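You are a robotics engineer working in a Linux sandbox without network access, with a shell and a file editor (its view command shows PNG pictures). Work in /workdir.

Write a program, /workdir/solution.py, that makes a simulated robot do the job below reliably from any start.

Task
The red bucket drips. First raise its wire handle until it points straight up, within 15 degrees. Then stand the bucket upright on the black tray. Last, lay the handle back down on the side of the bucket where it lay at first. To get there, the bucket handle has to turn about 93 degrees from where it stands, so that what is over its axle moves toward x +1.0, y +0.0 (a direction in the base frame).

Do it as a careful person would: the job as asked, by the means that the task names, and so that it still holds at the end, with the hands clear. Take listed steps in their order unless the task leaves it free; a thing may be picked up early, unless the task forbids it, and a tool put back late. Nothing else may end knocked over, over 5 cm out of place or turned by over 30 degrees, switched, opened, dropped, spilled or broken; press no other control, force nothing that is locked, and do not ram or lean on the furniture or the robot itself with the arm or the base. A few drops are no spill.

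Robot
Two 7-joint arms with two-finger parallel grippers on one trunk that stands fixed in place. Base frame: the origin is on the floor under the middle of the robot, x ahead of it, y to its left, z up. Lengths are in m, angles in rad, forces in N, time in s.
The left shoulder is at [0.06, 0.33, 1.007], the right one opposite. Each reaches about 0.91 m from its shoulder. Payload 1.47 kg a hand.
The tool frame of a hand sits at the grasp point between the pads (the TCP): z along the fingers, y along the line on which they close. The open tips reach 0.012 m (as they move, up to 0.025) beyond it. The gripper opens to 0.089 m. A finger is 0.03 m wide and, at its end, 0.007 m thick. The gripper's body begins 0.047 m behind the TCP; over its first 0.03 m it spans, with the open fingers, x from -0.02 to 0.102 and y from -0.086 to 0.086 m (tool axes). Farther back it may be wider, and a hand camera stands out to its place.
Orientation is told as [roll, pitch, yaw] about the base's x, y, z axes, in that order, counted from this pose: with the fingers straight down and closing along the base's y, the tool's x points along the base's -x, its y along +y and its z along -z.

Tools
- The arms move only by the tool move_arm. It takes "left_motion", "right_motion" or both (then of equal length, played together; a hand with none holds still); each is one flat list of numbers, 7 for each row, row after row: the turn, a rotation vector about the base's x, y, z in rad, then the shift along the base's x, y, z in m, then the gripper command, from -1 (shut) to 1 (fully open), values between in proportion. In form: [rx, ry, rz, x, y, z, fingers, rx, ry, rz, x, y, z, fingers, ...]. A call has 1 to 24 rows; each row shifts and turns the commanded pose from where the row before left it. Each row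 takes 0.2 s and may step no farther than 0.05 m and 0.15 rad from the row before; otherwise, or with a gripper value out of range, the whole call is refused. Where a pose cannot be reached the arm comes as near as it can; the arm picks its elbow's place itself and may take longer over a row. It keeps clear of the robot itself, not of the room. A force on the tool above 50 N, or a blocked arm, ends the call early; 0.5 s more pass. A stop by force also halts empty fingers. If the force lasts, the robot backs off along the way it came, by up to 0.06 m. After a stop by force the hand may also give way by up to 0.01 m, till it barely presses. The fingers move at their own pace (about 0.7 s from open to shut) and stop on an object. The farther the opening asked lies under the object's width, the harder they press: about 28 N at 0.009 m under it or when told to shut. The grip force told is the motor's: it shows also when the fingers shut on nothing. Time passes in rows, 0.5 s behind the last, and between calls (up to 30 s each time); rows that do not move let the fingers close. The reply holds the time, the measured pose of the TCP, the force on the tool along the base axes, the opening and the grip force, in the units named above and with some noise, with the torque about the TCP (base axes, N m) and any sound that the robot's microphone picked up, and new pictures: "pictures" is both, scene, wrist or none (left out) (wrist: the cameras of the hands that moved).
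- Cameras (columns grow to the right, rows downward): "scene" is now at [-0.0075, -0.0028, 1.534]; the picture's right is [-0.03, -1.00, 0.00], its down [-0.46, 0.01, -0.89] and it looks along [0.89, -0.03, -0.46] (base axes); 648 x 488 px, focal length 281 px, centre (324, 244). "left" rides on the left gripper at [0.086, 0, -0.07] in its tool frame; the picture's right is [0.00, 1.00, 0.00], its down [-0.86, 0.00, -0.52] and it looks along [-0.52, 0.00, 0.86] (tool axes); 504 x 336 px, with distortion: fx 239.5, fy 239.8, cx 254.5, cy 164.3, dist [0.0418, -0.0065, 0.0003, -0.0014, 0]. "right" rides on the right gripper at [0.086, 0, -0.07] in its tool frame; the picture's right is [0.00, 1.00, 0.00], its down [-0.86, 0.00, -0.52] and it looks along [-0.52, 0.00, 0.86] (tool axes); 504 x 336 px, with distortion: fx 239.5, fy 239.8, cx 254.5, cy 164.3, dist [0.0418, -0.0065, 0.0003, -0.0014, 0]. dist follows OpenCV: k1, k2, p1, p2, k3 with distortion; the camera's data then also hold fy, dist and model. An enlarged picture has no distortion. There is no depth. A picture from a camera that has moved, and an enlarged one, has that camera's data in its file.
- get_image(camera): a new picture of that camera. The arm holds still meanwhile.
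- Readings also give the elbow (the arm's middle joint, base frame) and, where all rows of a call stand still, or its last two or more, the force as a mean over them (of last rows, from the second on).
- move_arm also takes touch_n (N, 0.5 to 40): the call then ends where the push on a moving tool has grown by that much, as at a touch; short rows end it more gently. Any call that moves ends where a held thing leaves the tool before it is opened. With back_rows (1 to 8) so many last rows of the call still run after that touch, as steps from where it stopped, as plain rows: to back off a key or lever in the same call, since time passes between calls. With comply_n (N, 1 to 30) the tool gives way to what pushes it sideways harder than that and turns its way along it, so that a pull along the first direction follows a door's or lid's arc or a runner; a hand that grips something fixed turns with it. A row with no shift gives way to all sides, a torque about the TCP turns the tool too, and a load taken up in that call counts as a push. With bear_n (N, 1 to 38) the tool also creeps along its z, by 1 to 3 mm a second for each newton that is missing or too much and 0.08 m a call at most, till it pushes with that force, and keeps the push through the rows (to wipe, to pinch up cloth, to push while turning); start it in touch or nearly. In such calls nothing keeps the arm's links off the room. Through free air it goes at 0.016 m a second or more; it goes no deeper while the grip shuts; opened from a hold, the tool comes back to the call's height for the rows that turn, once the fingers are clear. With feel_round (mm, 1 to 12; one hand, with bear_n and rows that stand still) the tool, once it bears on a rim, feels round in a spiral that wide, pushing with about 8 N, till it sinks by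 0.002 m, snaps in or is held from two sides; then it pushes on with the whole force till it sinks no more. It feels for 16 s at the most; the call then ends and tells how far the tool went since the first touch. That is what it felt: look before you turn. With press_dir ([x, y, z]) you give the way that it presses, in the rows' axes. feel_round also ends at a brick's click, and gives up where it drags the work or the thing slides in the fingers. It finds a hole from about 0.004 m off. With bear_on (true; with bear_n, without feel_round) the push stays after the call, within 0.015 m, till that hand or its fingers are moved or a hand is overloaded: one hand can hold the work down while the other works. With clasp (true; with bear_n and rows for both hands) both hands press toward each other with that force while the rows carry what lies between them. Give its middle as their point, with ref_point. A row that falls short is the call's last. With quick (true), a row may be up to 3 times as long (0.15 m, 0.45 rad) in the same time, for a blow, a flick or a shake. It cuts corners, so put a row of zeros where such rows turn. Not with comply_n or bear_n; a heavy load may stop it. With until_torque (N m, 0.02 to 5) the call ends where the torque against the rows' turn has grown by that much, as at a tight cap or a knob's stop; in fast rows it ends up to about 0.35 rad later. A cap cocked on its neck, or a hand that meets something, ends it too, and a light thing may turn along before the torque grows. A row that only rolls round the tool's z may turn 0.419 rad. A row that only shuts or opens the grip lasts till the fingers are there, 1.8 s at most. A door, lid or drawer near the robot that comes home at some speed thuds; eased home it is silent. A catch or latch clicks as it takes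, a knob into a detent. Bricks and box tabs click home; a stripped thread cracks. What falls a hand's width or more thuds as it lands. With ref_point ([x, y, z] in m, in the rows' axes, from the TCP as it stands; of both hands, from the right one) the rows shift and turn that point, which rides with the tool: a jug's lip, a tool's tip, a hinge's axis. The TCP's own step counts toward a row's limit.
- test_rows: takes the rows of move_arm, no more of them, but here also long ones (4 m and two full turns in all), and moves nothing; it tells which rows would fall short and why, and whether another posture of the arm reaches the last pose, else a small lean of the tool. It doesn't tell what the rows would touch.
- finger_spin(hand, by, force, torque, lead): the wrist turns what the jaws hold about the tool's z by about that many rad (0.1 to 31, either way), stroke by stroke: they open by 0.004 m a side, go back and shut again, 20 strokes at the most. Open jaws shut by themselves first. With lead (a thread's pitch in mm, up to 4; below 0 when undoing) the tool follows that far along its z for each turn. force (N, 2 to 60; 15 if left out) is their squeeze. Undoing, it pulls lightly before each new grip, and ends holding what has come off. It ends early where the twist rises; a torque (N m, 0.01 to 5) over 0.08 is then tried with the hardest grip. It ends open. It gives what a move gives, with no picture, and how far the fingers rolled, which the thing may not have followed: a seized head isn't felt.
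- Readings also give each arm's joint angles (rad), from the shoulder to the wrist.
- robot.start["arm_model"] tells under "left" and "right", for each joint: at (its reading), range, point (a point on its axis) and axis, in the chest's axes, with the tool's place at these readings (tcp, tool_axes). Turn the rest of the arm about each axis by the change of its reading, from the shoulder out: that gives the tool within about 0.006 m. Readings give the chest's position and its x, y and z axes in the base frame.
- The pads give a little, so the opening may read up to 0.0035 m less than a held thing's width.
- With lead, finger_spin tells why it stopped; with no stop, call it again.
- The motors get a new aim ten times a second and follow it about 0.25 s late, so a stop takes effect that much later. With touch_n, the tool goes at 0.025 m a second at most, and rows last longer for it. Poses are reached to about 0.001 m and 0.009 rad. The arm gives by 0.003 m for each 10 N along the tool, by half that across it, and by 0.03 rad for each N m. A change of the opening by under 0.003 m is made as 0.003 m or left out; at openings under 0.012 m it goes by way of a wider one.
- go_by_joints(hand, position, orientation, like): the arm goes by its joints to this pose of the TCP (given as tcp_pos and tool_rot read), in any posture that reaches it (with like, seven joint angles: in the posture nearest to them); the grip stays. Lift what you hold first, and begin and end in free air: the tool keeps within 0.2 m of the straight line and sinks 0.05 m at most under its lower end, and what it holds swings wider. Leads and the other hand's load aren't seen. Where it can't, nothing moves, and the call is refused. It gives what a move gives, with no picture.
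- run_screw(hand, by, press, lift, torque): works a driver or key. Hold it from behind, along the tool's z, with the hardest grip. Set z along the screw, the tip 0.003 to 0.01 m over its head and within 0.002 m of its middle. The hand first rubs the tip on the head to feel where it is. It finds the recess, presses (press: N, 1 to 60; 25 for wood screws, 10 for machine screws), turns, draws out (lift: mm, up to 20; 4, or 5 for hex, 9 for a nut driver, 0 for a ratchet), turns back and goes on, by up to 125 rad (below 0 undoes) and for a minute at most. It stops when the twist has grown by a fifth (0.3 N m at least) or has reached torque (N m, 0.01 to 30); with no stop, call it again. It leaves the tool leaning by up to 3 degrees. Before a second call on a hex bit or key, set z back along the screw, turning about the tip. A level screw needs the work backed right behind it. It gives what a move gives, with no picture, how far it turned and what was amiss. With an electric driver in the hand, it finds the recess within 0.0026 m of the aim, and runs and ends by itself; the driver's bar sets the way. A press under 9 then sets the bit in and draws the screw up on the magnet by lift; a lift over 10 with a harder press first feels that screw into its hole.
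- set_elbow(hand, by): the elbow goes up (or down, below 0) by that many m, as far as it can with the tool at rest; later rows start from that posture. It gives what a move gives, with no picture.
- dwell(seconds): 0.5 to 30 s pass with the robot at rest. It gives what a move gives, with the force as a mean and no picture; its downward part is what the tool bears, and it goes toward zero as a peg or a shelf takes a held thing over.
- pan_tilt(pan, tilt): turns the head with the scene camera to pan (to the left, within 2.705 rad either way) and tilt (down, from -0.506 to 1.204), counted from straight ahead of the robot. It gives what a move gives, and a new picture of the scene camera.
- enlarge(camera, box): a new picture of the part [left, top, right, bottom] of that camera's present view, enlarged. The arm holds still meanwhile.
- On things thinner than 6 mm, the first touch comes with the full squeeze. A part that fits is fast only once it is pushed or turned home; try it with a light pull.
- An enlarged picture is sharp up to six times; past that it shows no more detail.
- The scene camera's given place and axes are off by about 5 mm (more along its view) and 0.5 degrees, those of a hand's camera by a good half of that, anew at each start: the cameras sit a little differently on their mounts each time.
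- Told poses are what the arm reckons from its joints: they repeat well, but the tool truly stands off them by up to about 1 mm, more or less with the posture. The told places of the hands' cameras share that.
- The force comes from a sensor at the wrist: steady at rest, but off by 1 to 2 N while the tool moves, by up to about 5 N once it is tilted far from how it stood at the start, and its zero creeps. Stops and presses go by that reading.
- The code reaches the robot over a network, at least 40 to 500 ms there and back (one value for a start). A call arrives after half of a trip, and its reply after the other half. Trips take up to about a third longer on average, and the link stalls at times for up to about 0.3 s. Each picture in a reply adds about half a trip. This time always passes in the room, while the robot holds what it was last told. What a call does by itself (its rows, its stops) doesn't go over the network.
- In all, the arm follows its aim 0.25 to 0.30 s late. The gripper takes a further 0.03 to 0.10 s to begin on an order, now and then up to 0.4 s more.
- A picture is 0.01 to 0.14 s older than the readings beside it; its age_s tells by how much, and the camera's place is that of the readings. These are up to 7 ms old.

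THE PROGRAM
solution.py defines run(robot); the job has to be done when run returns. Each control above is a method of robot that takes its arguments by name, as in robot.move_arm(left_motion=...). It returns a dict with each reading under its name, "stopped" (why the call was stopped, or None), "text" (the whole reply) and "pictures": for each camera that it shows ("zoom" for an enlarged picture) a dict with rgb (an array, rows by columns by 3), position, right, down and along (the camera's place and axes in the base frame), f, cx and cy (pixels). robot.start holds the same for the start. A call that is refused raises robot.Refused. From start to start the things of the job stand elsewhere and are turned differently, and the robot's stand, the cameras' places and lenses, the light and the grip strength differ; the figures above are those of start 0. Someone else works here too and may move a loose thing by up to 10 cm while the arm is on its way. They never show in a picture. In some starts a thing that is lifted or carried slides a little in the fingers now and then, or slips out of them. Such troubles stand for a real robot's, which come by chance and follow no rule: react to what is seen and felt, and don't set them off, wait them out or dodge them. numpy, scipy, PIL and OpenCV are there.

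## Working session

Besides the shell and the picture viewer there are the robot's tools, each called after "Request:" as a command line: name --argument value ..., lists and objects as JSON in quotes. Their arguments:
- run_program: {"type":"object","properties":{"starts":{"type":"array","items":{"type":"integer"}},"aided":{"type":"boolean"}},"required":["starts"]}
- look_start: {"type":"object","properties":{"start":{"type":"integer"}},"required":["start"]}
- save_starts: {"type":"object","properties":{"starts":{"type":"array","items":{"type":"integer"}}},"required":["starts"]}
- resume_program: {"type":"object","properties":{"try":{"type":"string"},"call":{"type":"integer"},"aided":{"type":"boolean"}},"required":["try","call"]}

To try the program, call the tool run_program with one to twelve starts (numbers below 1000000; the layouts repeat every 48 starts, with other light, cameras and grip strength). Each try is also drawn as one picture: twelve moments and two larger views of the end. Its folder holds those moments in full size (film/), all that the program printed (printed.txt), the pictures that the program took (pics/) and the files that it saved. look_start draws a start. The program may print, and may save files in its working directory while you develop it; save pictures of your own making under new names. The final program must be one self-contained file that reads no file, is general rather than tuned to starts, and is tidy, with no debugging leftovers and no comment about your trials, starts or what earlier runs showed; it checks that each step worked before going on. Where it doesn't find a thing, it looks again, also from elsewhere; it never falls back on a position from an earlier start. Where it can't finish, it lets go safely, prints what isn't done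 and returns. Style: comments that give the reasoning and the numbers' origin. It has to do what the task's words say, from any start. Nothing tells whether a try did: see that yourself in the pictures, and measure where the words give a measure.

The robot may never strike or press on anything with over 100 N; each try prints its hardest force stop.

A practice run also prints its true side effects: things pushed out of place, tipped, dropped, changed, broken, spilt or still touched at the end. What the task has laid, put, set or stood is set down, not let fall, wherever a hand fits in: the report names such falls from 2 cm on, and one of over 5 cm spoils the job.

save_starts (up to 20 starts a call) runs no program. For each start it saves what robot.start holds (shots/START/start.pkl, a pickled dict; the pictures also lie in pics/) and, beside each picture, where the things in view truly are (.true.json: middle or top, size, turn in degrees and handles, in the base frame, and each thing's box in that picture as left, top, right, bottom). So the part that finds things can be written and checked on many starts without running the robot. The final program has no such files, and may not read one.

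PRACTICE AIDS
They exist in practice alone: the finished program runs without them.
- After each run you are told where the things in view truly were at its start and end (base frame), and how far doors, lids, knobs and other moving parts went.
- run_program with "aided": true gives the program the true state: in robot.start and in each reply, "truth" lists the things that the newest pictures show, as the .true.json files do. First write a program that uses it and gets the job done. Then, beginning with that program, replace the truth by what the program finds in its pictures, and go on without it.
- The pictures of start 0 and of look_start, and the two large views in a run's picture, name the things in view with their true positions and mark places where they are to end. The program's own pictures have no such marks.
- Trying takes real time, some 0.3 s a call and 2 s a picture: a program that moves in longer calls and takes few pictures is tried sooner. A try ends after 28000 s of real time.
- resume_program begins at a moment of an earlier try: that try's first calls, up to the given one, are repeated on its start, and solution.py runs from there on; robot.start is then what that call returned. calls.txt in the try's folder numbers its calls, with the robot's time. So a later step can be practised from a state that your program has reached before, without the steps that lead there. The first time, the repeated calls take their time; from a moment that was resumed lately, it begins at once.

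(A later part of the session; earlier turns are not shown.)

```bash
cd /workdir; ls; ls runs; wc -l *.py
```

```text
aided1.py
binm.py
calib.pkl
calib.py
cat.py
emu.py
fing.py
fing2.py
geo.py
kin.py
lib0.py
logs.py
mont.py
motion.py
ov.py
pics
plan1.py
plan2.py
plan3.py
plan4.py
plan5.py
plan6.py
post.py
post2.py
runs
shots
solution.py
start0
tab.py
tri.py
v
vis.py
vt.py
004_start26
005_start0
006_start0
007_start0
008_start9
009_start9
010_start10
010_start27
011_start17
011_start2
011_start20
011_start23
011_start26
011_start31
011_start36
011_start37
  203 aided1.py
   28 binm.py
   40 calib.py
    9 cat.py
   24 emu.py
   26 fing.py
   34 fing2.py
   24 geo.py
   57 kin.py
   42 lib0.py
   12 logs.py
   10 mont.py
  116 motion.py
   15 ov.py
   26 plan1.py
   31 plan2.py
   14 plan3.py
   17 plan4.py
   10 plan5.py
   22 plan6.py
   24 post.py
   11 post2.py
  203 solution.py
    7 tab.py
   10 tri.py
  144 vis.py
   19 vt.py
 1178 total
```

```bash
cd /workdir; cat motion.py
```

```text
import numpy as np
from scipy.spatial.transform import Rotation

UP = np.array([0.0, 0.0, 1.0])
rad = np.radians

COUNTER_Z = 0.948
AXLE_HEIGHT = 0.245
RIM_TOP = 0.020
RIM_RADIUS = 0.138
HANDLE_RADIUS = 0.1455
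GRIP_RADIUS = 0.0102
LYING = rad(93)
TRAY_HEIGHT = 0.014

FULL_OPENING = 0.0888
SLACK = 0.030
TIP_REACH = 0.024
DOWNWARD = np.diag([-1.0, 1.0, -1.0])


class Setback(Exception):
    pass


def heading(yaw):
    return np.array([np.cos(yaw), np.sin(yaw), 0.0])


class Hand:
    def __init__(self, robot, name):
        self.robot, self.name = robot, name
        self.side = 1 if name == 'left' else -1
        self.opening = FULL_OPENING
        self.note(robot.start)
        self.aim = self.pose()

    def note(self, reply):
        self.reply = reply
        return reply

    def read(self, what):
        return np.array(self.reply[f'{self.name}_{what}'])

    def pose(self):
        return self.read('tcp_pos'), Rotation.from_euler('xyz', self.read('tool_rot')).as_matrix() @ DOWNWARD

    def axes(self, yaw, pitch):
        z = heading(yaw) * np.cos(pitch) - UP * np.sin(pitch)
        x = heading(yaw - self.side * np.pi / 2)
        return np.column_stack([x, np.cross(z, x), z])

    def rows(self, poses, step, turn):
        rows = []
        place, axes = self.aim
        for goal, goal_axes in poses:
            spin = Rotation.from_matrix(goal_axes @ axes.T).as_rotvec()
            n = int(np.ceil(max(np.linalg.norm(goal - place) / step, np.linalg.norm(spin) / turn, 1)))
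            rows += [np.r_[spin / n, (goal - place) / n, 2 * self.opening / FULL_OPENING - 1]] * n
            place, axes = goal, goal_axes
        return rows

    def motion(self, rows):
        return {f'{self.name}_motion': np.concatenate(rows).tolist()}

    def move(self, *poses, step=0.03, turn=0.1):
        rows = self.rows(poses, step, turn)
        for first in range(0, len(rows), 24):
            self.note(self.robot.move_arm(**self.motion(rows[first:first + 24]), pictures='none'))
            if self.reply['stopped']:
                self.aim = self.pose()
                raise Setback(f'the {self.name} arm was stopped: {self.reply["stopped"]}')
        self.aim = poses[-1]
        if np.linalg.norm(self.pose()[0] - self.aim[0]) > 0.006:
            print('SHORT', self.pose()[0], self.aim[0], self.reply['text'][:600])
            self.aim = self.pose()

    def jaws(self, opening):
        self.opening = opening
        self.move(self.aim)

    def shift(self, by, **pace):
        self.move((self.aim[0] + by, self.aim[1]), **pace)

    def park(self):
        self.move((np.array([0.32, self.side * 0.43, 1.33]), self.axes(0, rad(10))), step=0.04, turn=0.12)

    def weight(self):
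        self.note(self.robot.dwell(seconds=0.6))
        return -self.read('ft_force')[2]

    def at_tip(self, tip, yaw, pitch):
        axes = self.axes(yaw, pitch)
        pad_up = UP * np.cos(pitch) + heading(yaw) * np.sin(pitch)
        return tip - TIP_REACH * axes[:, 2] + SLACK / 2 * pad_up, axes

    def cradling(self, grip, yaw, pitch):
        axes = self.axes(yaw, pitch)
        pad_up = UP * np.cos(pitch) + heading(yaw) * np.sin(pitch)
        return grip - 0.005 * axes[:, 2] + (SLACK / 2 - GRIP_RADIUS) * pad_up, axes

    def around(self, grip, yaw, pitch, back=0.005):
        axes = self.axes(yaw, pitch)
        return grip - back * axes[:, 2], axes


class Bucket:
    def __init__(self, axle, yaw, swing):
        self.axle, self.yaw, self.swing = np.array(axle, float), yaw, swing

    def beside(self, out, up):
        return self.axle - out * heading(self.yaw) + up * UP

    def grip(self, swing=None):
        swing = self.swing if swing is None else swing
        return self.beside(HANDLE_RADIUS * np.sin(swing), HANDLE_RADIUS * np.cos(swing))
```

```bash
cd /workdir; cat vis.py
```

```text
import cv2
import numpy as np
from scipy.spatial.transform import Rotation

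UP = np.array([0.0, 0.0, 1.0])
rad = np.radians
COUNTER_Z = 0.948
AXLE_HEIGHT = 0.245
HANDLE_RADIUS = 0.1455
LYING = rad(93)


def turned(profile, sides=48):
    angle = np.linspace(0, 2 * np.pi, sides, endpoint=False)
    return np.concatenate([np.column_stack([r * np.cos(angle), r * np.sin(angle), np.full(sides, z)]) for r, z in profile])


def spin(x=0.0, y=0.0, z=0.0):
    return cv2.Rodrigues(np.array([x, y, z], float))[0]


class View:
    def __init__(self, picture):
        self.position = np.array(picture['position'])
        self.axes = np.array([picture[name] for name in ('right', 'down', 'along')])
        self.focal = np.array([picture['f'], picture.get('fy', picture['f'])])
        self.centre = np.array([picture['cx'], picture['cy']])
        rgb = np.asarray(picture['rgb'])
        self.size = np.array(rgb.shape[1::-1])
        if picture.get('dist') is not None:
            lens = np.eye(3)
            lens[[0, 1], [0, 1]], lens[:2, 2] = self.focal, self.centre
            maps = cv2.initUndistortRectifyMap(lens, np.array(picture['dist'], float), None, lens, rgb.shape[1::-1], cv2.CV_32FC1)
            rgb = cv2.remap(rgb, *maps, cv2.INTER_LINEAR, borderMode=cv2.BORDER_REPLICATE)
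        self.rgb = rgb
        colour = cv2.GaussianBlur(rgb.astype(np.float32), (0, 0), 0.7)
        r, g, b = colour.transpose(2, 0, 1)
        most, least = colour.max(2), colour.min(2)
        self.shades = {
            'red': np.clip(1.5 * (r - np.maximum(g, b)) / (r + 10), 0, 1),
            'white': np.clip(least / 120, 0, 1) * np.clip(1 - 2.5 * (most - least) / (most + 10), 0, 1),
            'finger': np.clip(1.5 - most / 60, 0, 1),
            'black': np.clip(1.3 - r / 130, 0, 1) * np.clip(1 + 3 * (b - r) / (b + r + 10), 0, 1),
        }

    def depth(self, points):
        return (points - self.position) @ self.axes[2]

    def project(self, points):
        local = (points - self.position) @ self.axes.T
        return self.centre + self.focal * local[..., :2] / np.maximum(local[..., 2:], 0.01)

    def shade(self, name, pixels):
        pixels = pixels.astype(np.float32)
        return cv2.remap(self.shades[name], pixels[..., 0], pixels[..., 1], cv2.INTER_LINEAR, borderMode=cv2.BORDER_REPLICATE)


class Outline:
    def __init__(self, view, points, spacing):
        ahead = np.flatnonzero(view.depth(points) > 0.02)
        pixels = view.project(points)
        corners = ahead[cv2.convexHull(pixels[ahead].astype(np.float32), returnPoints=False)[:, 0]]
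        following = np.roll(corners, -1)
        sides = pixels[following] - pixels[corners]
        self.corners = pixels[corners]
        self.outward = sides[:, ::-1] * [1, -1] / np.linalg.norm(sides, axis=1)[:, None]
        lengths = np.linalg.norm(points[following] - points[corners], axis=1)
        at = np.interp(np.arange(0, lengths.sum(), spacing), np.r_[0, lengths.cumsum()], np.arange(len(corners) + 1))
        side = at.astype(int)
        self.ends, self.share, self.normals = (corners[side], following[side]), (at - side)[:, None], self.outward[side]
        self.keep(np.all(np.abs(view.project(self.marks(points)) / view.size - 0.5) < 0.48, axis=1))

    def marks(self, points):
        return points[self.ends[0]] * (1 - self.share) + points[self.ends[1]] * self.share

    def keep(self, which):
        self.ends, self.share, self.normals = [e[which] for e in self.ends], self.share[which], self.normals[which]

    def covers(self, pixels):
        return (pixels @ self.outward.T - (self.corners * self.outward).sum(1)).max(1) < 2


def outlines(view, parts):
    found = [Outline(view, points, spacing) for points, _, spacing in parts]
    for k, (points, shade, _) in enumerate(parts):
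        for j, other in enumerate(found):
            if j != k and (j < k or parts[j][1] == shade):
                found[k].keep(~other.covers(view.project(found[k].marks(points))))
    return found


def edges(view, marks, normals, shade, reach):
    scale = view.focal[0] / view.depth(marks)
    steps = np.linspace(-1, 1, 41)
    span = np.maximum(reach * scale, 5)
    offsets = span[:, None] * steps
    profile = view.shade(shade, view.project(marks)[:, None] + offsets[..., None] * normals[:, None])
    kernel = np.array([[1, 2, 3, 3, 2, 1, 0, -1, -2, -3, -3, -2, -1]], np.float32) / 12
    drop = cv2.filter2D(profile, -1, kernel, borderType=cv2.BORDER_REPLICATE)
    best = np.argmax(drop * (1 - 0.5 * steps ** 2), axis=1)
    rows = np.arange(len(best))
    return offsets[rows, best], drop[rows, best], span


def fit(view, shape, guess, leeway, reaches, debug=None):
    state = np.array(guess, float)
    for reach in reaches:
        parts = shape(state)
        lines = outlines(view, parts)

        def positions(state):
            return np.concatenate([(view.project(line.marks(part[0])) * line.normals).sum(1) for line, part in zip(lines, shape(state))])

        seen = [edges(view, line.marks(points), line.normals, shade, reach) if len(line.normals) else np.zeros((3, 0))
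                for line, (points, shade, _) in zip(lines, parts)]
        offset, contrast, span = np.concatenate(seen, axis=1)
        now = positions(state)
        slopes = np.column_stack([positions(state + 1e-3 * step) - now for step in np.diag(leeway)]) / 1e-3
        change = np.zeros(len(state))
        for tolerance in (0.6, 0.4, 0.25, 0.25):
            miss = (offset - slopes @ change) / (tolerance * span)
            weight = np.clip(contrast / 0.3, 0, 1) ** 2 / (1 + miss ** 2) ** 2 / (0.5 * span) ** 2
            change = np.linalg.solve(slopes.T @ (slopes * weight[:, None]) + np.eye(len(state)),
                                     slopes.T @ (weight * offset) + (guess - state) / leeway)
        state += change * leeway
        if debug is not None: debug[:] = [(view.project(l.marks(p[0])), l.normals, s) for l, p, s in zip(lines, parts, seen)]
    match = [np.mean((np.abs(o) < 0.4 * s) & (c > 0.12)) if len(o) else 0.0 for o, c, s in seen]
    return state, match


SH = dict(rl=0.1407, zl0=0.010, zl1=0.020, rt=0.1357, rw=0.1323, rf=0.105, zf=-0.243, sp=0.1495, zs=0.02, g0=0.0102, g1=0.009, l1=0.0408, g2=0.0043, l2=0.0451, hr=0.1447)
def build(SH):
    globals().update(SH)
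    LIP = np.vstack([turned([(rl, zl0), (rt, zl1)]), [sp, 0, zs]])
    WALL = turned([(rw, zl0), (rf, zf)])
    GRIP = turned([(g2, -l2), (g1, -l1), ((2*g0+g1)/3+.0001, -l1/2), (g0, 0), ((2*g0+g1)/3+.0001, l1/2), (g1, l1), (g2, l2)], 24)[:, [0, 2, 1]] + hr * UP
    return LIP, WALL, GRIP
LIP, WALL, GRIP = build(SH)


def bucket_shape(state):
    axle, (yaw, roll, pitch, swing) = state[:3], state[3:]
    axes = spin(roll, pitch) @ spin(z=yaw)
    return [(axle + GRIP @ (axes @ spin(y=-swing)).T, 'white', 0.003), (axle + LIP @ axes.T, 'red', 0.01), (axle + WALL @ axes.T, 'red', 0.01)]
```

```bash
cd /workdir; cat aided1.py | sed -n 117,203p; echo ------; cat logs.py; echo -----; cat vt.py; echo -----; cat fing2.py; echo ----; cat cat.py
```

```text
import pickle
LOG=[]
def tprint(*a):
    print(*a,file=open('trace.txt','a'))
T={}
def rec(tag,o,hand=None):
    for t in o.get('truth',[]) or []: T[t['name']]=t
    LOG.append((tag,{k:v for k,v in o.items()},None if hand is None else dict(hand.reply),dict(T)))
    b,h=T['bucket'],T['bucket handle']
    tprint(f'{tag:12s}',b['centre'],b['yaw'],'tilt',b['tilt'],'swing',h['now'],'tray',T['serving tray']['centre'][:2], '' if hand is None else (hand.reply['time_s'],hand.read('tcp_pos').tolist(),hand.read('ft_force').tolist(),float(hand.read('opening')),np.round(hand.read('joint angles'),1).tolist()))
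def truth():
    h=T['bucket handle']; a=np.array(h['axis']); C=np.array(h['pivot']); g=np.array(h['handles'][0])
    yaw=rad(T['bucket']['yaw']+90)
    u=heading(yaw)
    return Bucket(C,yaw,np.arctan2(-(g-C)@u,(g-C)[2]))
def close(hand,tag):
    rec(tag,hand.robot.get_image(camera=hand.name),hand); return truth()
def zoom(robot,scene,P,size,tag):
    d=P-scene['position']; z=d@scene['along']
    c=np.array([scene['cx']+scene['f']*(d@scene['right'])/z,scene['cy']+scene['f']*(d@scene['down'])/z]); r=size*scene['f']/z*np.array([1.33,1])
    rec(tag,robot.enlarge(camera='scene',box=[int(v) for v in np.r_[np.maximum(c-r,0),np.minimum(c+r,[648,488])]]))
def survey(robot,tag):
    o=robot.get_image(camera='scene'); rec(tag,o); s=o['pictures']['scene']
    zoom(robot,s,truth().axle-[0,0,.04],.25,tag+'_zb')
    zoom(robot,s,np.array(T['serving tray']['centre'])+[.03,0,.12],.26,tag+'_zt')
    return truth()
def rim_pass(hand,b):
    out=0.143
    return [hand.at_tip(b.beside(out,up),b.yaw,rad(p)) for up,p in((-.023,0),(0,0),(.016,10),(.031,20))]
def arc(hand,b,a0,a1):
    return [hand.cradling(b.grip(a),b.yaw,rad(23)) for a in np.linspace(a0,a1,int(abs(a1-a0)/rad(5))+2)]
def run(robot):
    try: job(robot)
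    except Exception as e: print('EXC',repr(e))
    finally: pickle.dump(LOG,open('log.pkl','wb'))
def job(robot):
    rec('start',robot.start)
    L,R=Hand(robot,'left'),Hand(robot,'right')
    for h in(L,R):
        h.opening=SLACK; h.park(); close(h,'park')
    robot.pan_tilt(pan=0.05,tilt=0.55)
    b=survey(robot,'survey')
    h=R
    h.move(h.around(b.grip(),b.yaw,0,.09)); b=close(h,'front')
    h.move(h.around(b.grip(),b.yaw,0,.05)); b=close(h,'near')
    rec('near_zoom',robot.enlarge(camera='right',box=[130,60,380,336]),h)
    P=rim_pass(h,b)
    h.move(P[0],step=.006); close(h,'entry')
    h.move(*P[1:],h.cradling(b.grip(rad(66)),b.yaw,rad(23)),step=.006,turn=.05); close(h,'lifted')
    h.move(*arc(h,b,rad(66),rad(1.5)),step=.015); close(h,'top')
    h.jaws(.05); close(h,'open')
    h.shift(-.07*h.aim[1][:,2],step=.012); close(h,'backed')
    h.opening=SLACK; h.park()
    b=survey(robot,'standing')
    h=L; yaw=b.yaw-rad(35)
    pre=h.around(b.grip(),yaw,0,.08)
    tprint(robot.test_rows(**h.motion(h.rows([pre,h.around(b.grip(),yaw,0),h.around(b.grip()+[0,0,.025],yaw,0)],1,3)))['text'][:500])
    h.move(pre); b=close(h,'pre')
    h.opening=.055; h.move(h.around(b.grip(),yaw,0),step=.012); close(h,'around')
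    w0=h.weight()
    h.jaws(0); close(h,'pinched')
    h.shift(.023*UP,step=.005); tprint('weight',h.weight()-w0); b=close(h,'hanging')
    tr=np.array(T['serving tray']['centre'])
    d=tr-b.axle; d[2]=0; p0=h.aim[0]; ax=h.aim[1]
    x=min(0,d[0])-.03
    h.move((p0+[x,.05,0],ax),(p0+[x,d[1],0],ax),step=.018); close(h,'carried')
    b=survey(robot,'over')
    d=np.array(T['serving tray']['centre'])-b.axle; d[2]=0
    h.shift(d,step=.008); close(h,'over2'); w1=h.weight()
    h.shift(-.005*UP,step=.003)
    for k in range(10):
        h.shift(-.002*UP); w=h.weight(); tprint('   ',round(w-w0,1),h.pose()[0][2])
        if w1-w>3.3: break
    close(h,'down')
    h.jaws(.045); b=close(h,'released')
    h.move(h.around(b.grip(),b.yaw,rad(28)),turn=.08); b=close(h,'square')
    h.move(h.around(b.grip(),b.yaw,rad(28))); h.jaws(0); close(h,'pinch2')
    h.move(*[h.around(b.grip(b.swing+rad(a)),b.yaw,rad(28-a)) for a in(4,8,12)],turn=.04); close(h,'tipped')
    h.opening=SLACK; a=b.swing+rad(12)
    h.move(h.cradling(b.grip(a),b.yaw,rad(16))); close(h,'slack')
    h.move(*arc(h,b,a+rad(4),rad(66)),step=.012,turn=.05); b=close(h,'low')
    P=rim_pass(h,b)
    h.move(*P[:0:-1],step=.006,turn=.05); close(h,'rimpassed')
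    h.opening=.045; h.move(h.around(b.grip(LYING),b.yaw,0,.022),step=.004); close(h,'laid')
    h.shift(-.07*h.aim[1][:,2],step=.012); close(h,'backed')
    h.park(); survey(robot,'end')
------
import pickle,glob,numpy as np,cv2
def load(run): return pickle.load(open(f'/workdir/runs/{run}/log.pkl','rb'))
def pic(o): 
    p=o['pictures']; return p.get('zoom') or list(p.values())[0]
def montage(ims,n,out,sc=1):
    ims=[cv2.resize(i,None,fx=sc,fy=sc,interpolation=cv2.INTER_AREA if sc<1 else cv2.INTER_CUBIC) for i in ims]
    H=max(i.shape[0] for i in ims);W=max(i.shape[1] for i in ims)
    ims=[np.pad(i,((0,H-i.shape[0]),(0,W-i.shape[1]),(0,0))) for i in ims]
    while len(ims)%n: ims.append(ims[0]*0)
    cv2.imwrite(out,np.vstack([np.hstack(ims[k:k+n]) for k in range(0,len(ims),n)])[:,:,::-1])
def label(im,t):
    im=np.ascontiguousarray(im).copy(); cv2.putText(im,t,(4,16),0,.55,(0,255,255),2); return im
-----
from logs import *
import vis
from vis import *
np.set_printoptions(precision=1,suppress=True,linewidth=200)
RUNS=[r[5:] for r in sorted(glob.glob('runs/01[01]_*'))]
def true_state(T):
    h,b=T['bucket handle'],T['bucket']; C=np.array(h['pivot']); c=np.array(b['centre'])
    up=C-c; up/=np.linalg.norm(up)
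    if b['tilt']==0: up=UP
    return np.r_[C,rad(b['yaw']+90),-up[1],up[0],rad(h['now'])]
U=np.r_[[1000]*3,[57.3]*4]
def draw(view,dbg,sc=1):
    im=cv2.resize(view.rgb,None,fx=sc,fy=sc,interpolation=cv2.INTER_CUBIC).copy()
    for px,n,(o,c,s) in dbg:
        for p,nn,oo,cc in zip(px,n,o,c):
            a=(p+.5)*sc-.5;b=(p+nn*oo+.5)*sc-.5
            cv2.line(im,tuple(np.round(a*16).astype(int)),tuple(np.round(b*16).astype(int)),(0,255,255) if cc>.12 else (255,0,255),1,cv2.LINE_AA,4)
            cv2.circle(im,tuple(np.round(a*16).astype(int)),16,(0,255,0) if cc>.12 else (0,0,255),-1,cv2.LINE_AA,4)
    return im
-----
from vt import *
cal=pickle.load(open('calib.pkl','rb'))[1]
A=np.array([[0,1,0],[-.856,0,-.517],[-.517,0,.856]])
def toolpose(v):
    R=v.axes.T@A; return v.position-R@[.0863,0,-.0702],R
def boxes(L=.045):
    return [np.array([[x,s*y,z] for x in(-.0145,.0145) for y in(.0444,.0444+.0075) for z in(.011,.011-L)]) for s in(1,-1)]
def calibrate(picture,L=.045,d=None):
    v=View(picture); p,R=toolpose(v)
    st,m=fit(v,lambda s:[(p+b@R.T-s@v.axes,'finger',.001) for b in boxes(L)],np.zeros(3),np.array([.003,.003,.004]),[.012,.008,.005,.003,.002,.002],d)
    return st,m,v
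if __name__=='__main__':
  for L in(.02,.045):
    out=[];ims=[]
    for r in RUNS:
        o=load(r)[0][1]
        for name in('left','right'):
            if (r,name) not in cal: continue
            d=[]; st,m,v=calibrate(o['pictures'][name],L,d); e=cal[r,name]
            # equivalent offset of the bundle calibration at the fingertips
            P=np.array([0,.03,.12]); eq=e[:3]+P-spin(*e[3:]).T@P
            out.append(np.r_[(st-eq)*1000,np.array(m)*100,name=='left']); ims.append(draw(v,d)[150:,60:450])
    out=np.array(out)
    for k in(0,1): print(L,k,out[out[:,-1]==k].mean(0),out[out[:,-1]==k].std(0))
  print(out)
  res=[]
  for n in range(60):
    S=pickle.load(open(f'shots/{n}/start.pkl','rb'))
    for name in('left','right'):
        d=[];a,m,v=calibrate(S['pictures'][name],.045,d); b,m2,_=calibrate(S['pictures'][name],.02)
        res.append((min(m),n,name,a*1000,(a-b)*1000,draw(v,d)[150:,60:450]))
  res.sort(key=lambda k:k[0]); print(np.std([k[3] for k in res],0),np.mean([k[3] for k in res],0),np.abs([k[4] for k in res]).max(0))
  for k in res[:12]: print(k[:5])
  montage([k[5] for k in res[:12]],4,'v/a.png',1.2)
----
import sys, cv2, numpy as np
# usage: cat.py out ncols scale files...
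out,n,sc=sys.argv[1],int(sys.argv[2]),float(sys.argv[3])
ims=[cv2.imread(f) for f in sys.argv[4:]]
ims=[cv2.resize(i,None,fx=sc,fy=sc,interpolation=cv2.INTER_CUBIC if sc>1 else cv2.INTER_AREA) for i in ims]
H=max(i.shape[0] for i in ims);W=max(i.shape[1] for i in ims)
ims=[np.pad(i,((0,H-i.shape[0]),(0,W-i.shape[1]),(0,0))) for i in ims]
while len(ims)%n: ims.append(ims[0]*0)
cv2.imwrite(out,np.vstack([np.hstack(ims[k:k+n]) for k in range(0,len(ims),n)]))
```

```bash
cd /workdir; cat shots/0/pics/000_scene.true.json; echo; cat shots/0/pics/000_scene.json; echo; cat kin.py emu.py plan6.py
```

```text
{"time_s": 0.0, "things": [{"name": "bucket handle", "centre": [0.511, -0.128, 1.186], "handles": [[0.498, -0.128, 1.185]], "moves": "turns", "axis": [-0.03, -1.0, 0.0], "pivot": [0.644, -0.132, 1.193], "now": 93.0, "shut_open": [93.0, -93.0], "box": [310, 240, 426, 280]}, {"name": "bucket", "centre": [0.644, -0.132, 1.08], "size": [0.28, 0.276, 0.265], "yaw": -92.0, "tilt": 0, "foot_top_z": [0.948, 1.213], "box": [312, 213, 423, 339]}, {"name": "serving tray", "centre": [0.659, 0.165, 0.955], "size": [0.27, 0.2, 0.014], "yaw": -90.0, "tilt": 0, "foot_top_z": [0.948, 0.962], "box": [208, 288, 308, 337]}, {"name": "igniter button", "centre": [0.495, -0.312, 0.887], "handles": [[0.491, -0.312, 0.888]], "moves": "slides", "axis": [0.98, 0.0, -0.2], "now": -0.0, "shut_open": [0.0, 0.004]}, {"name": "flowered tea towel loop", "centre": [0.501, 0.52, 0.868], "size": [0.028, 0.004, 0.03], "yaw": -90.0, "tilt": 1, "foot_top_z": [0.853, 0.883], "box": [116, 375, 126, 382]}, {"name": "bicycle tea towel", "centre": [0.644, -0.49, 0.961], "corners": [[0.853, -0.665, 0.977], [0.855, -0.309, 0.977], [0.487, -0.312, 0.869], [0.487, -0.669, 0.867]], "top_z": 0.98, "own_corners": [[0.487, -0.312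, 0.869], [0.487, -0.669, 0.867], [0.853, -0.665, 0.977], [0.855, -0.309, 0.977]], "lies_open": 0.85, "box": [409, 265, 570, 377]}, {"name": "butter dish", "centre": [0.675, -0.465, 0.989], "size": [0.115, 0.07, 0.024], "yaw": -65.0, "tilt": 0, "foot_top_z": [0.977, 1.001], "box": [446, 281, 490, 308]}]}
{"position": [-0.0075, -0.0028, 1.534], "right": [-0.0299, -0.9996, 0.0], "down": [-0.4611, 0.0138, -0.8872], "along": [0.8869, -0.0266, -0.4613], "f": 281.3, "cx": 324.0, "cy": 244.0, "age_s": 0.131}
import pickle, numpy as np
from scipy.spatial.transform import Rotation as Rot
from scipy.optimize import least_squares
S=pickle.load(open('/workdir/shots/0/start.pkl','rb'))
class Arm:
    def __init__(s,m):
        s.at=np.array(m['at']); s.rng=np.array(m['range']); s.p=np.array(m['point'])+[0,0,1.007]; s.a=np.array(m['axis']); s.a/=np.linalg.norm(s.a,axis=1)[:,None]
        s.tcp=np.array(m['tcp'])+[0,0,1.007]; s.R=np.array(m['tool_axes']).T
    def fk(s,q,full=False):
        R=np.eye(3); t=np.zeros(3); P=[];A=[]
        for i in range(7):
            P.append(R@s.p[i]+t); A.append(R@s.a[i])
            k=s.a[i]; th=q[i]-s.at[i]
            K=np.array([[0,-k[2],k[1]],[k[2],0,-k[0]],[-k[1],k[0],0]])
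            Ri=np.eye(3)+np.sin(th)*K+(1-np.cos(th))*K@K
            t=t+R@(s.p[i]-Ri@s.p[i]); R=R@Ri
        if full: return R@s.tcp+t,R@s.R,np.array(P),np.array(A)
        return R@s.tcp+t,R@s.R
    def ik(s,p,R,q0,n=60,margin=0.05):
        q=np.array(q0,float)
        lo=s.rng[:,0]+margin; hi=s.rng[:,1]-margin
        for _ in range(n):
            pp,RR,P,A=s.fk(q,True)
            e=np.r_[p-pp,0.3*Rot.from_matrix(R@RR.T).as_rotvec()]
            if np.linalg.norm(e)<2e-4: break
            J=np.vstack([np.cross(A,pp-P).T,0.3*A.T])
            free=np.ones(7,bool)
            for _ in range(3):
                Jf=J*free
                dq=Jf.T@np.linalg.solve(Jf@Jf.T+1e-4*np.eye(6),e)
                bad=((q<=lo)&(dq<0))|((q>=hi)&(dq>0))
                if not bad.any(): break
                free&=~bad
            m=np.abs(dq).max()
            if m>0.3: dq*=0.3/m
            q=np.clip(q+dq,lo,hi)
        return q,np.linalg.norm(e)
L=Arm(S['arm_model']['left']); Rr=Arm(S['arm_model']['right'])
def tool(yaw,pitch,side):
    # fingers along yaw, pitched down by pitch, closing in the vertical plane; camera on side (+1 left)
    z=np.array([np.cos(yaw)*np.cos(pitch),np.sin(yaw)*np.cos(pitch),-np.sin(pitch)])
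    x=side*np.array([-np.sin(yaw),np.cos(yaw),0])
    return np.column_stack([x,np.cross(z,x),z])
if __name__=='__main__':
    rng=np.random.default_rng(0)
    def reach(A,p,R):
        best=9
        for k in range(6):
            q0=A.at if k==0 else rng.uniform(A.rng[:,0],A.rng[:,1])
            q,e=A.ik(np.array(p),R,q0)
            best=min(best,e)
            if e<1e-3: break
        return best
    for name,A,p in [('R bucket far',Rr,[.68,-.1,1.37]),('L bucket far',L,[.68,-.2,1.37]),('L bucket far',L,[.68,-.1,1.37]),('R tray',Rr,[.66,.165,1.37]),('R tray',Rr,[.66,.26,1.37]),('L tray',L,[.68,.2,1.37]),('R mid',Rr,[.66,0,1.37])]:
        print(name,p)
        for pitch in (-20,0,15,30,45,60,75):
            print('  pitch',pitch,' '.join('%4d:%3d'%(y,1000*reach(A,p,tool(np.radians(y),np.radians(pitch),1))) for y in (-60,-45,-30,-15,0,15,30,45,60)))
import pickle,numpy as np,sys
from kin import *
np.set_printoptions(precision=2,suppress=True,linewidth=200)
D=np.diag([-1.,1,-1])
def track(A,q,p1,R1,n=None):
    p0,R0=A.fk(q); rv=Rot.from_matrix(R1@R0.T).as_rotvec()
    n=n or int(max(np.linalg.norm(p1-p0)/0.01,np.linalg.norm(rv)/0.04))+1
    Q=[];E=[]
    for k in range(1,n+1):
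        q,e=A.ik(p0+(p1-p0)*k/n,Rot.from_rotvec(rv*k/n).as_matrix()@R0,q,n=15); Q.append(q);E.append(e)
    return np.array(Q),max(E)
if __name__=='__main__':
  for run in sys.argv[1:]:
    log=pickle.load(open(f'runs/{run}/log.pkl','rb'))
    for name,A in(('left',L),('right',Rr)):
        q=np.array(log[0][1][f'{name}_joint angles'])
        for tag,o,h,T in log:
            if not h: continue
            q1=np.array(h[f'{name}_joint angles'])
            if np.abs(q1-q).max()<0.03: continue
            p,R=A.fk(q1)
            Q,e=track(A,q,p,R)
            print(name,f'{tag:10s}',q1,Q[-1],'elb',h[f'{name}_elbow'],round(e,3))
            q=q1
from plan2 import *
import sys
def W(o):
    q=np.array([k[1] for k in o]); lim=np.min(np.minimum(q-L.rng[:,0],L.rng[:,1]-q),0)
    return worst(o)+f'({lim.min():.2f}q{lim.argmin()+1}) '
def allseq(q):
    s='raise '
    for b in((.53,.15),(.58,.1),(.68,.1),(.68,.2),(.72,.03)):
        l=[(t,p-[0,0,.014],R) for t,p,R in lay(1,b)[::-1]]; s+=W(seq(L,q,l))
    s+='\n    lay '
    for t in((.52,.16),(.59,.32),(.67,.35),(.70,.09),(.64,.09)):
        l=lay(1,t); s+=W(seq(L,q,[('pre',l[0][1]-.08*l[0][2][:,2],l[0][2])]+l))
    s+='\n    carry '
    for b,t in[((.68,-.15),(.66,.16)),((.63,-.2),(.6,.23)),((.68,-.1),(.668,.354)),((.53,-.15),(.522,.161)),((.68,-.2),(.65,.25)),((.688,-.204),(.709,.115))]:
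        R=ax(1,rad(-35),0); g=np.array([b[0]-.005,b[1],1.338]); T=np.array([*t,1.361])
        s+=W(seq(L,q,[('pre',g-.08*R[:,2],R),('around',g-.005*R[:,2],R),('lift',g-.005*R[:,2]+[0,0,.023],R),('over',T,R)]))
    return s
if __name__=='__main__':
  for pos,yaw in(((.36,.33,1.33),-25),):
    q,e=L.ik(np.array(pos),ax(1,rad(yaw),0),np.array([-1.2,1.5,2.5,2.4,-1.7,1.3,-.8]),n=200)
    print(pos,yaw,q,e)
    for k in family(L,q,.35,8): print(k,L.fk(k,True)[2][3],'\n   ',allseq(k),flush=True)
```

View /workdir/start0/pics/000_scene.png

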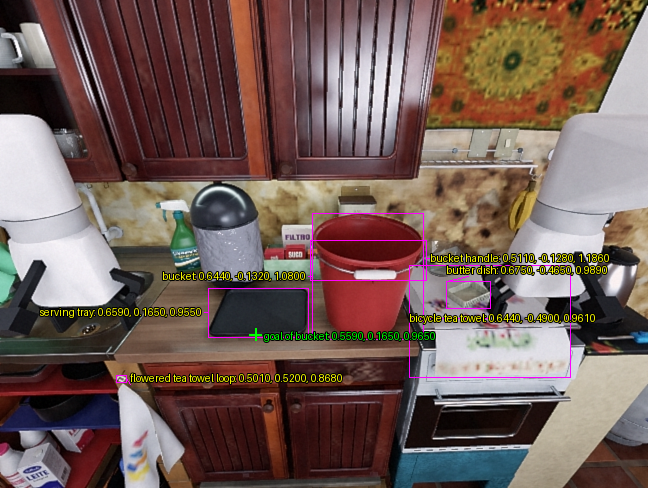

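```bash
cd /workdir; ls runs/011_start2 runs/011_start2/film pics | head -60; cat runs/011_start2/printed.txt | head; cat plan2.py; cat binm.py
```

```text
pics:

runs/011_start2:
calls.txt
film
film.png
log.pkl
pics
printed.txt
solution.py
trace.txt

runs/011_start2/film:
00_0s.png
01_9s.png
02_9s.png
03_23s.png
04_29s.png
05_42s.png
06_51s.png
07_58s.png
08_71s.png
09_85s.png
10_91s.png
11_96s.png
SHORT [0.6277 0.2694 1.3437] [0.62731903 0.269      1.34988501] time_s: 79.4
left_tcp_pos: [0.6277, 0.2694, 1.3437]
left_tool_rot: [-1.363, -0.011, 1.484]
left_ft_force: [0.6, -0.3, -3.1]
left_ft_torque: [-0.01, -0.13, 0.03]
left_opening: 0.0307
left_gripper_force: 0.8
left_joint angles: [1.909, 0.185, -2.096, 1.405, -2.494, -0.52, 1.084]
left_elbow: [0.094, 0.2881, 1.2999]
right_tcp_pos: [0.3204, -0.4316, 1.3295]
from plan1 import *
def family(A,q,step=0.25,n=14):
    p,R=A.fk(q); out=[q]
    for sgn in(1,-1):
        qq=q.copy(); prev=None
        for k in range(n*5):
            pp,RR,P,Ax=A.fk(qq,True)
            J=np.vstack([np.cross(Ax,pp-P).T,0.3*Ax.T]); v=np.linalg.svd(J)[2][-1]
            if prev is None: v=v*np.sign(v[0])*sgn
            elif v@prev<0: v=-v
            prev=v
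            qq,e=A.ik(p,R,qq+v*step/5)
            if e>1e-3 or (qq<A.rng[:,0]+.06).any() or (qq>A.rng[:,1]-.06).any(): break
            if k%5==4: out=out+[qq] if sgn>0 else [qq]+out
    return out
def worst(o,skip=1):
    o=o[skip:]; return f'{min(k[3] for k in o):.3f}{"!" if max(k[2] for k in o)>.002 else " "}'
if __name__=='__main__':
  qL=np.array([0.86,-1.68,-0.3,2.49,-1.11,1.06,-1.05])
  qL,_=L.ik(np.array([.32,.43,1.33]),ax(1,0,rad(10)),qL)
  cases=[((.688,-.204),(.709,.115)),((.68,-.1),(.668,.354)),((.53,-.15),(.522,.161)),((.63,-.15),(.62,.23))]
  for q in family(L,qL,.35,10):
    s=''
    for yaw,p in((-35,0),(-35,-10)):
      for b,t in cases:
        R=ax(1,rad(yaw),rad(p)); g=np.array([*b,1.338]); T=np.array([*t,1.361])
        s+=worst(seq(L,q,[('pre',g-.08*R[:,2],R),('around',g-.005*R[:,2],R),('lift',g+[0,0,.023],R),('over',T,R)]))
      s+='| '
    for b,t in cases:
        l=lay(1,t); s+=worst(seq(L,q,[('pre',l[0][1]-.08*l[0][2][:,2],l[0][2])]+l))
    print(q,L.fk(q,True)[2][3],s,flush=True)
import json,glob,pickle,numpy as np
from geo import *
names={}
for f in glob.glob('shots/*/pics/*.true.json'):
    for t in json.load(open(f))['things']: names.setdefault(t['name'],(f,t))
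for k,(f,t) in names.items():
    if 'bin' in k: print(f,t)
print(list(names))
def truth(i):
    d={}
    for c in('left','right','scene'):
        d.update({x['name']:x for x in json.load(open(f'shots/{i}/pics/000_{c}.true.json'))['things']})
    return d
res=[]
for i in range(48):
    d=truth(i)
    if 'igniter button' in d: off=np.array(d['igniter button']['centre'][:2])-[.495,-.312]
    elif 'butter dish' in d: off=np.array(d['butter dish']['centre'][:2])-[.675,-.465]
    else: off=np.array(d['bucket']['centre'][:2])-[.63,-.15]
    b=np.array([.86,.295])+off; t=np.array(d['serving tray']['centre'][:2])
    res.append((round(float(np.linalg.norm(b-t)),3),i,np.round(t-off,3).tolist(),d['serving tray']['yaw']))
for r in sorted(res)[:24]: print(r)
# dome: sphere fit from zoom
c=loadpic('runs/005_start0/pics/002_zoom')
uv=np.array([(791,115),(799,82),(815,58),(845,41),(878,36),(915,44),(950,66),(971,95),(980,120)])-[648,0]
d=rays(c,uv); 
from scipy.optimize import least_squares
r=least_squares(lambda x: np.linalg.norm(np.cross(np.array([.86,x[0],x[1]])-c['position'],d),axis=1)-x[2],[.295,1.186,.1]); print(r.x,r.fun)
```

Request:
look_start --start 2

```text
time_s: 0.0
left_tcp_pos: [0.3267, 0.3296, 1.2291]
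left_tool_rot: [0.002, -0.002, -0.002]
left_ft_force: [0.0, 0.0, 0.0]
left_ft_torque: [0.0, 0.0, 0.0]
left_opening: 0.089
left_gripper_force: 0.0
left_joint angles: [1.52, -0.895, -0.569, 1.696, -0.541, 2.182, -2.335]
left_elbow: [0.0779, 0.5318, 1.2251]
right_tcp_pos: [0.3269, -0.3304, 1.229]
right_tool_rot: [-0.002, 0.0, -0.002]
right_ft_force: [0.0, 0.0, 0.0]
right_ft_torque: [0.0, 0.0, 0.0]
right_opening: 0.089
right_gripper_force: 0.1
right_joint angles: [1.052, -0.702, -0.497, 1.731, -0.351, 2.025, -2.639]
right_elbow: [0.0059, -0.476, 1.261]
chest position: [0.0001, 0.0, 1.007]
chest axes: [[1.0, 0.0, 0.0], [0.0, 1.0, 0.0], [0.0, 0.0, 1.0]]
head pan, tilt: [0.028, 0.442]
pictures: runs/012_start2/pics/000_scene.png, runs/012_start2/pics/000_right.png, runs/012_start2/pics/000_left.png
```

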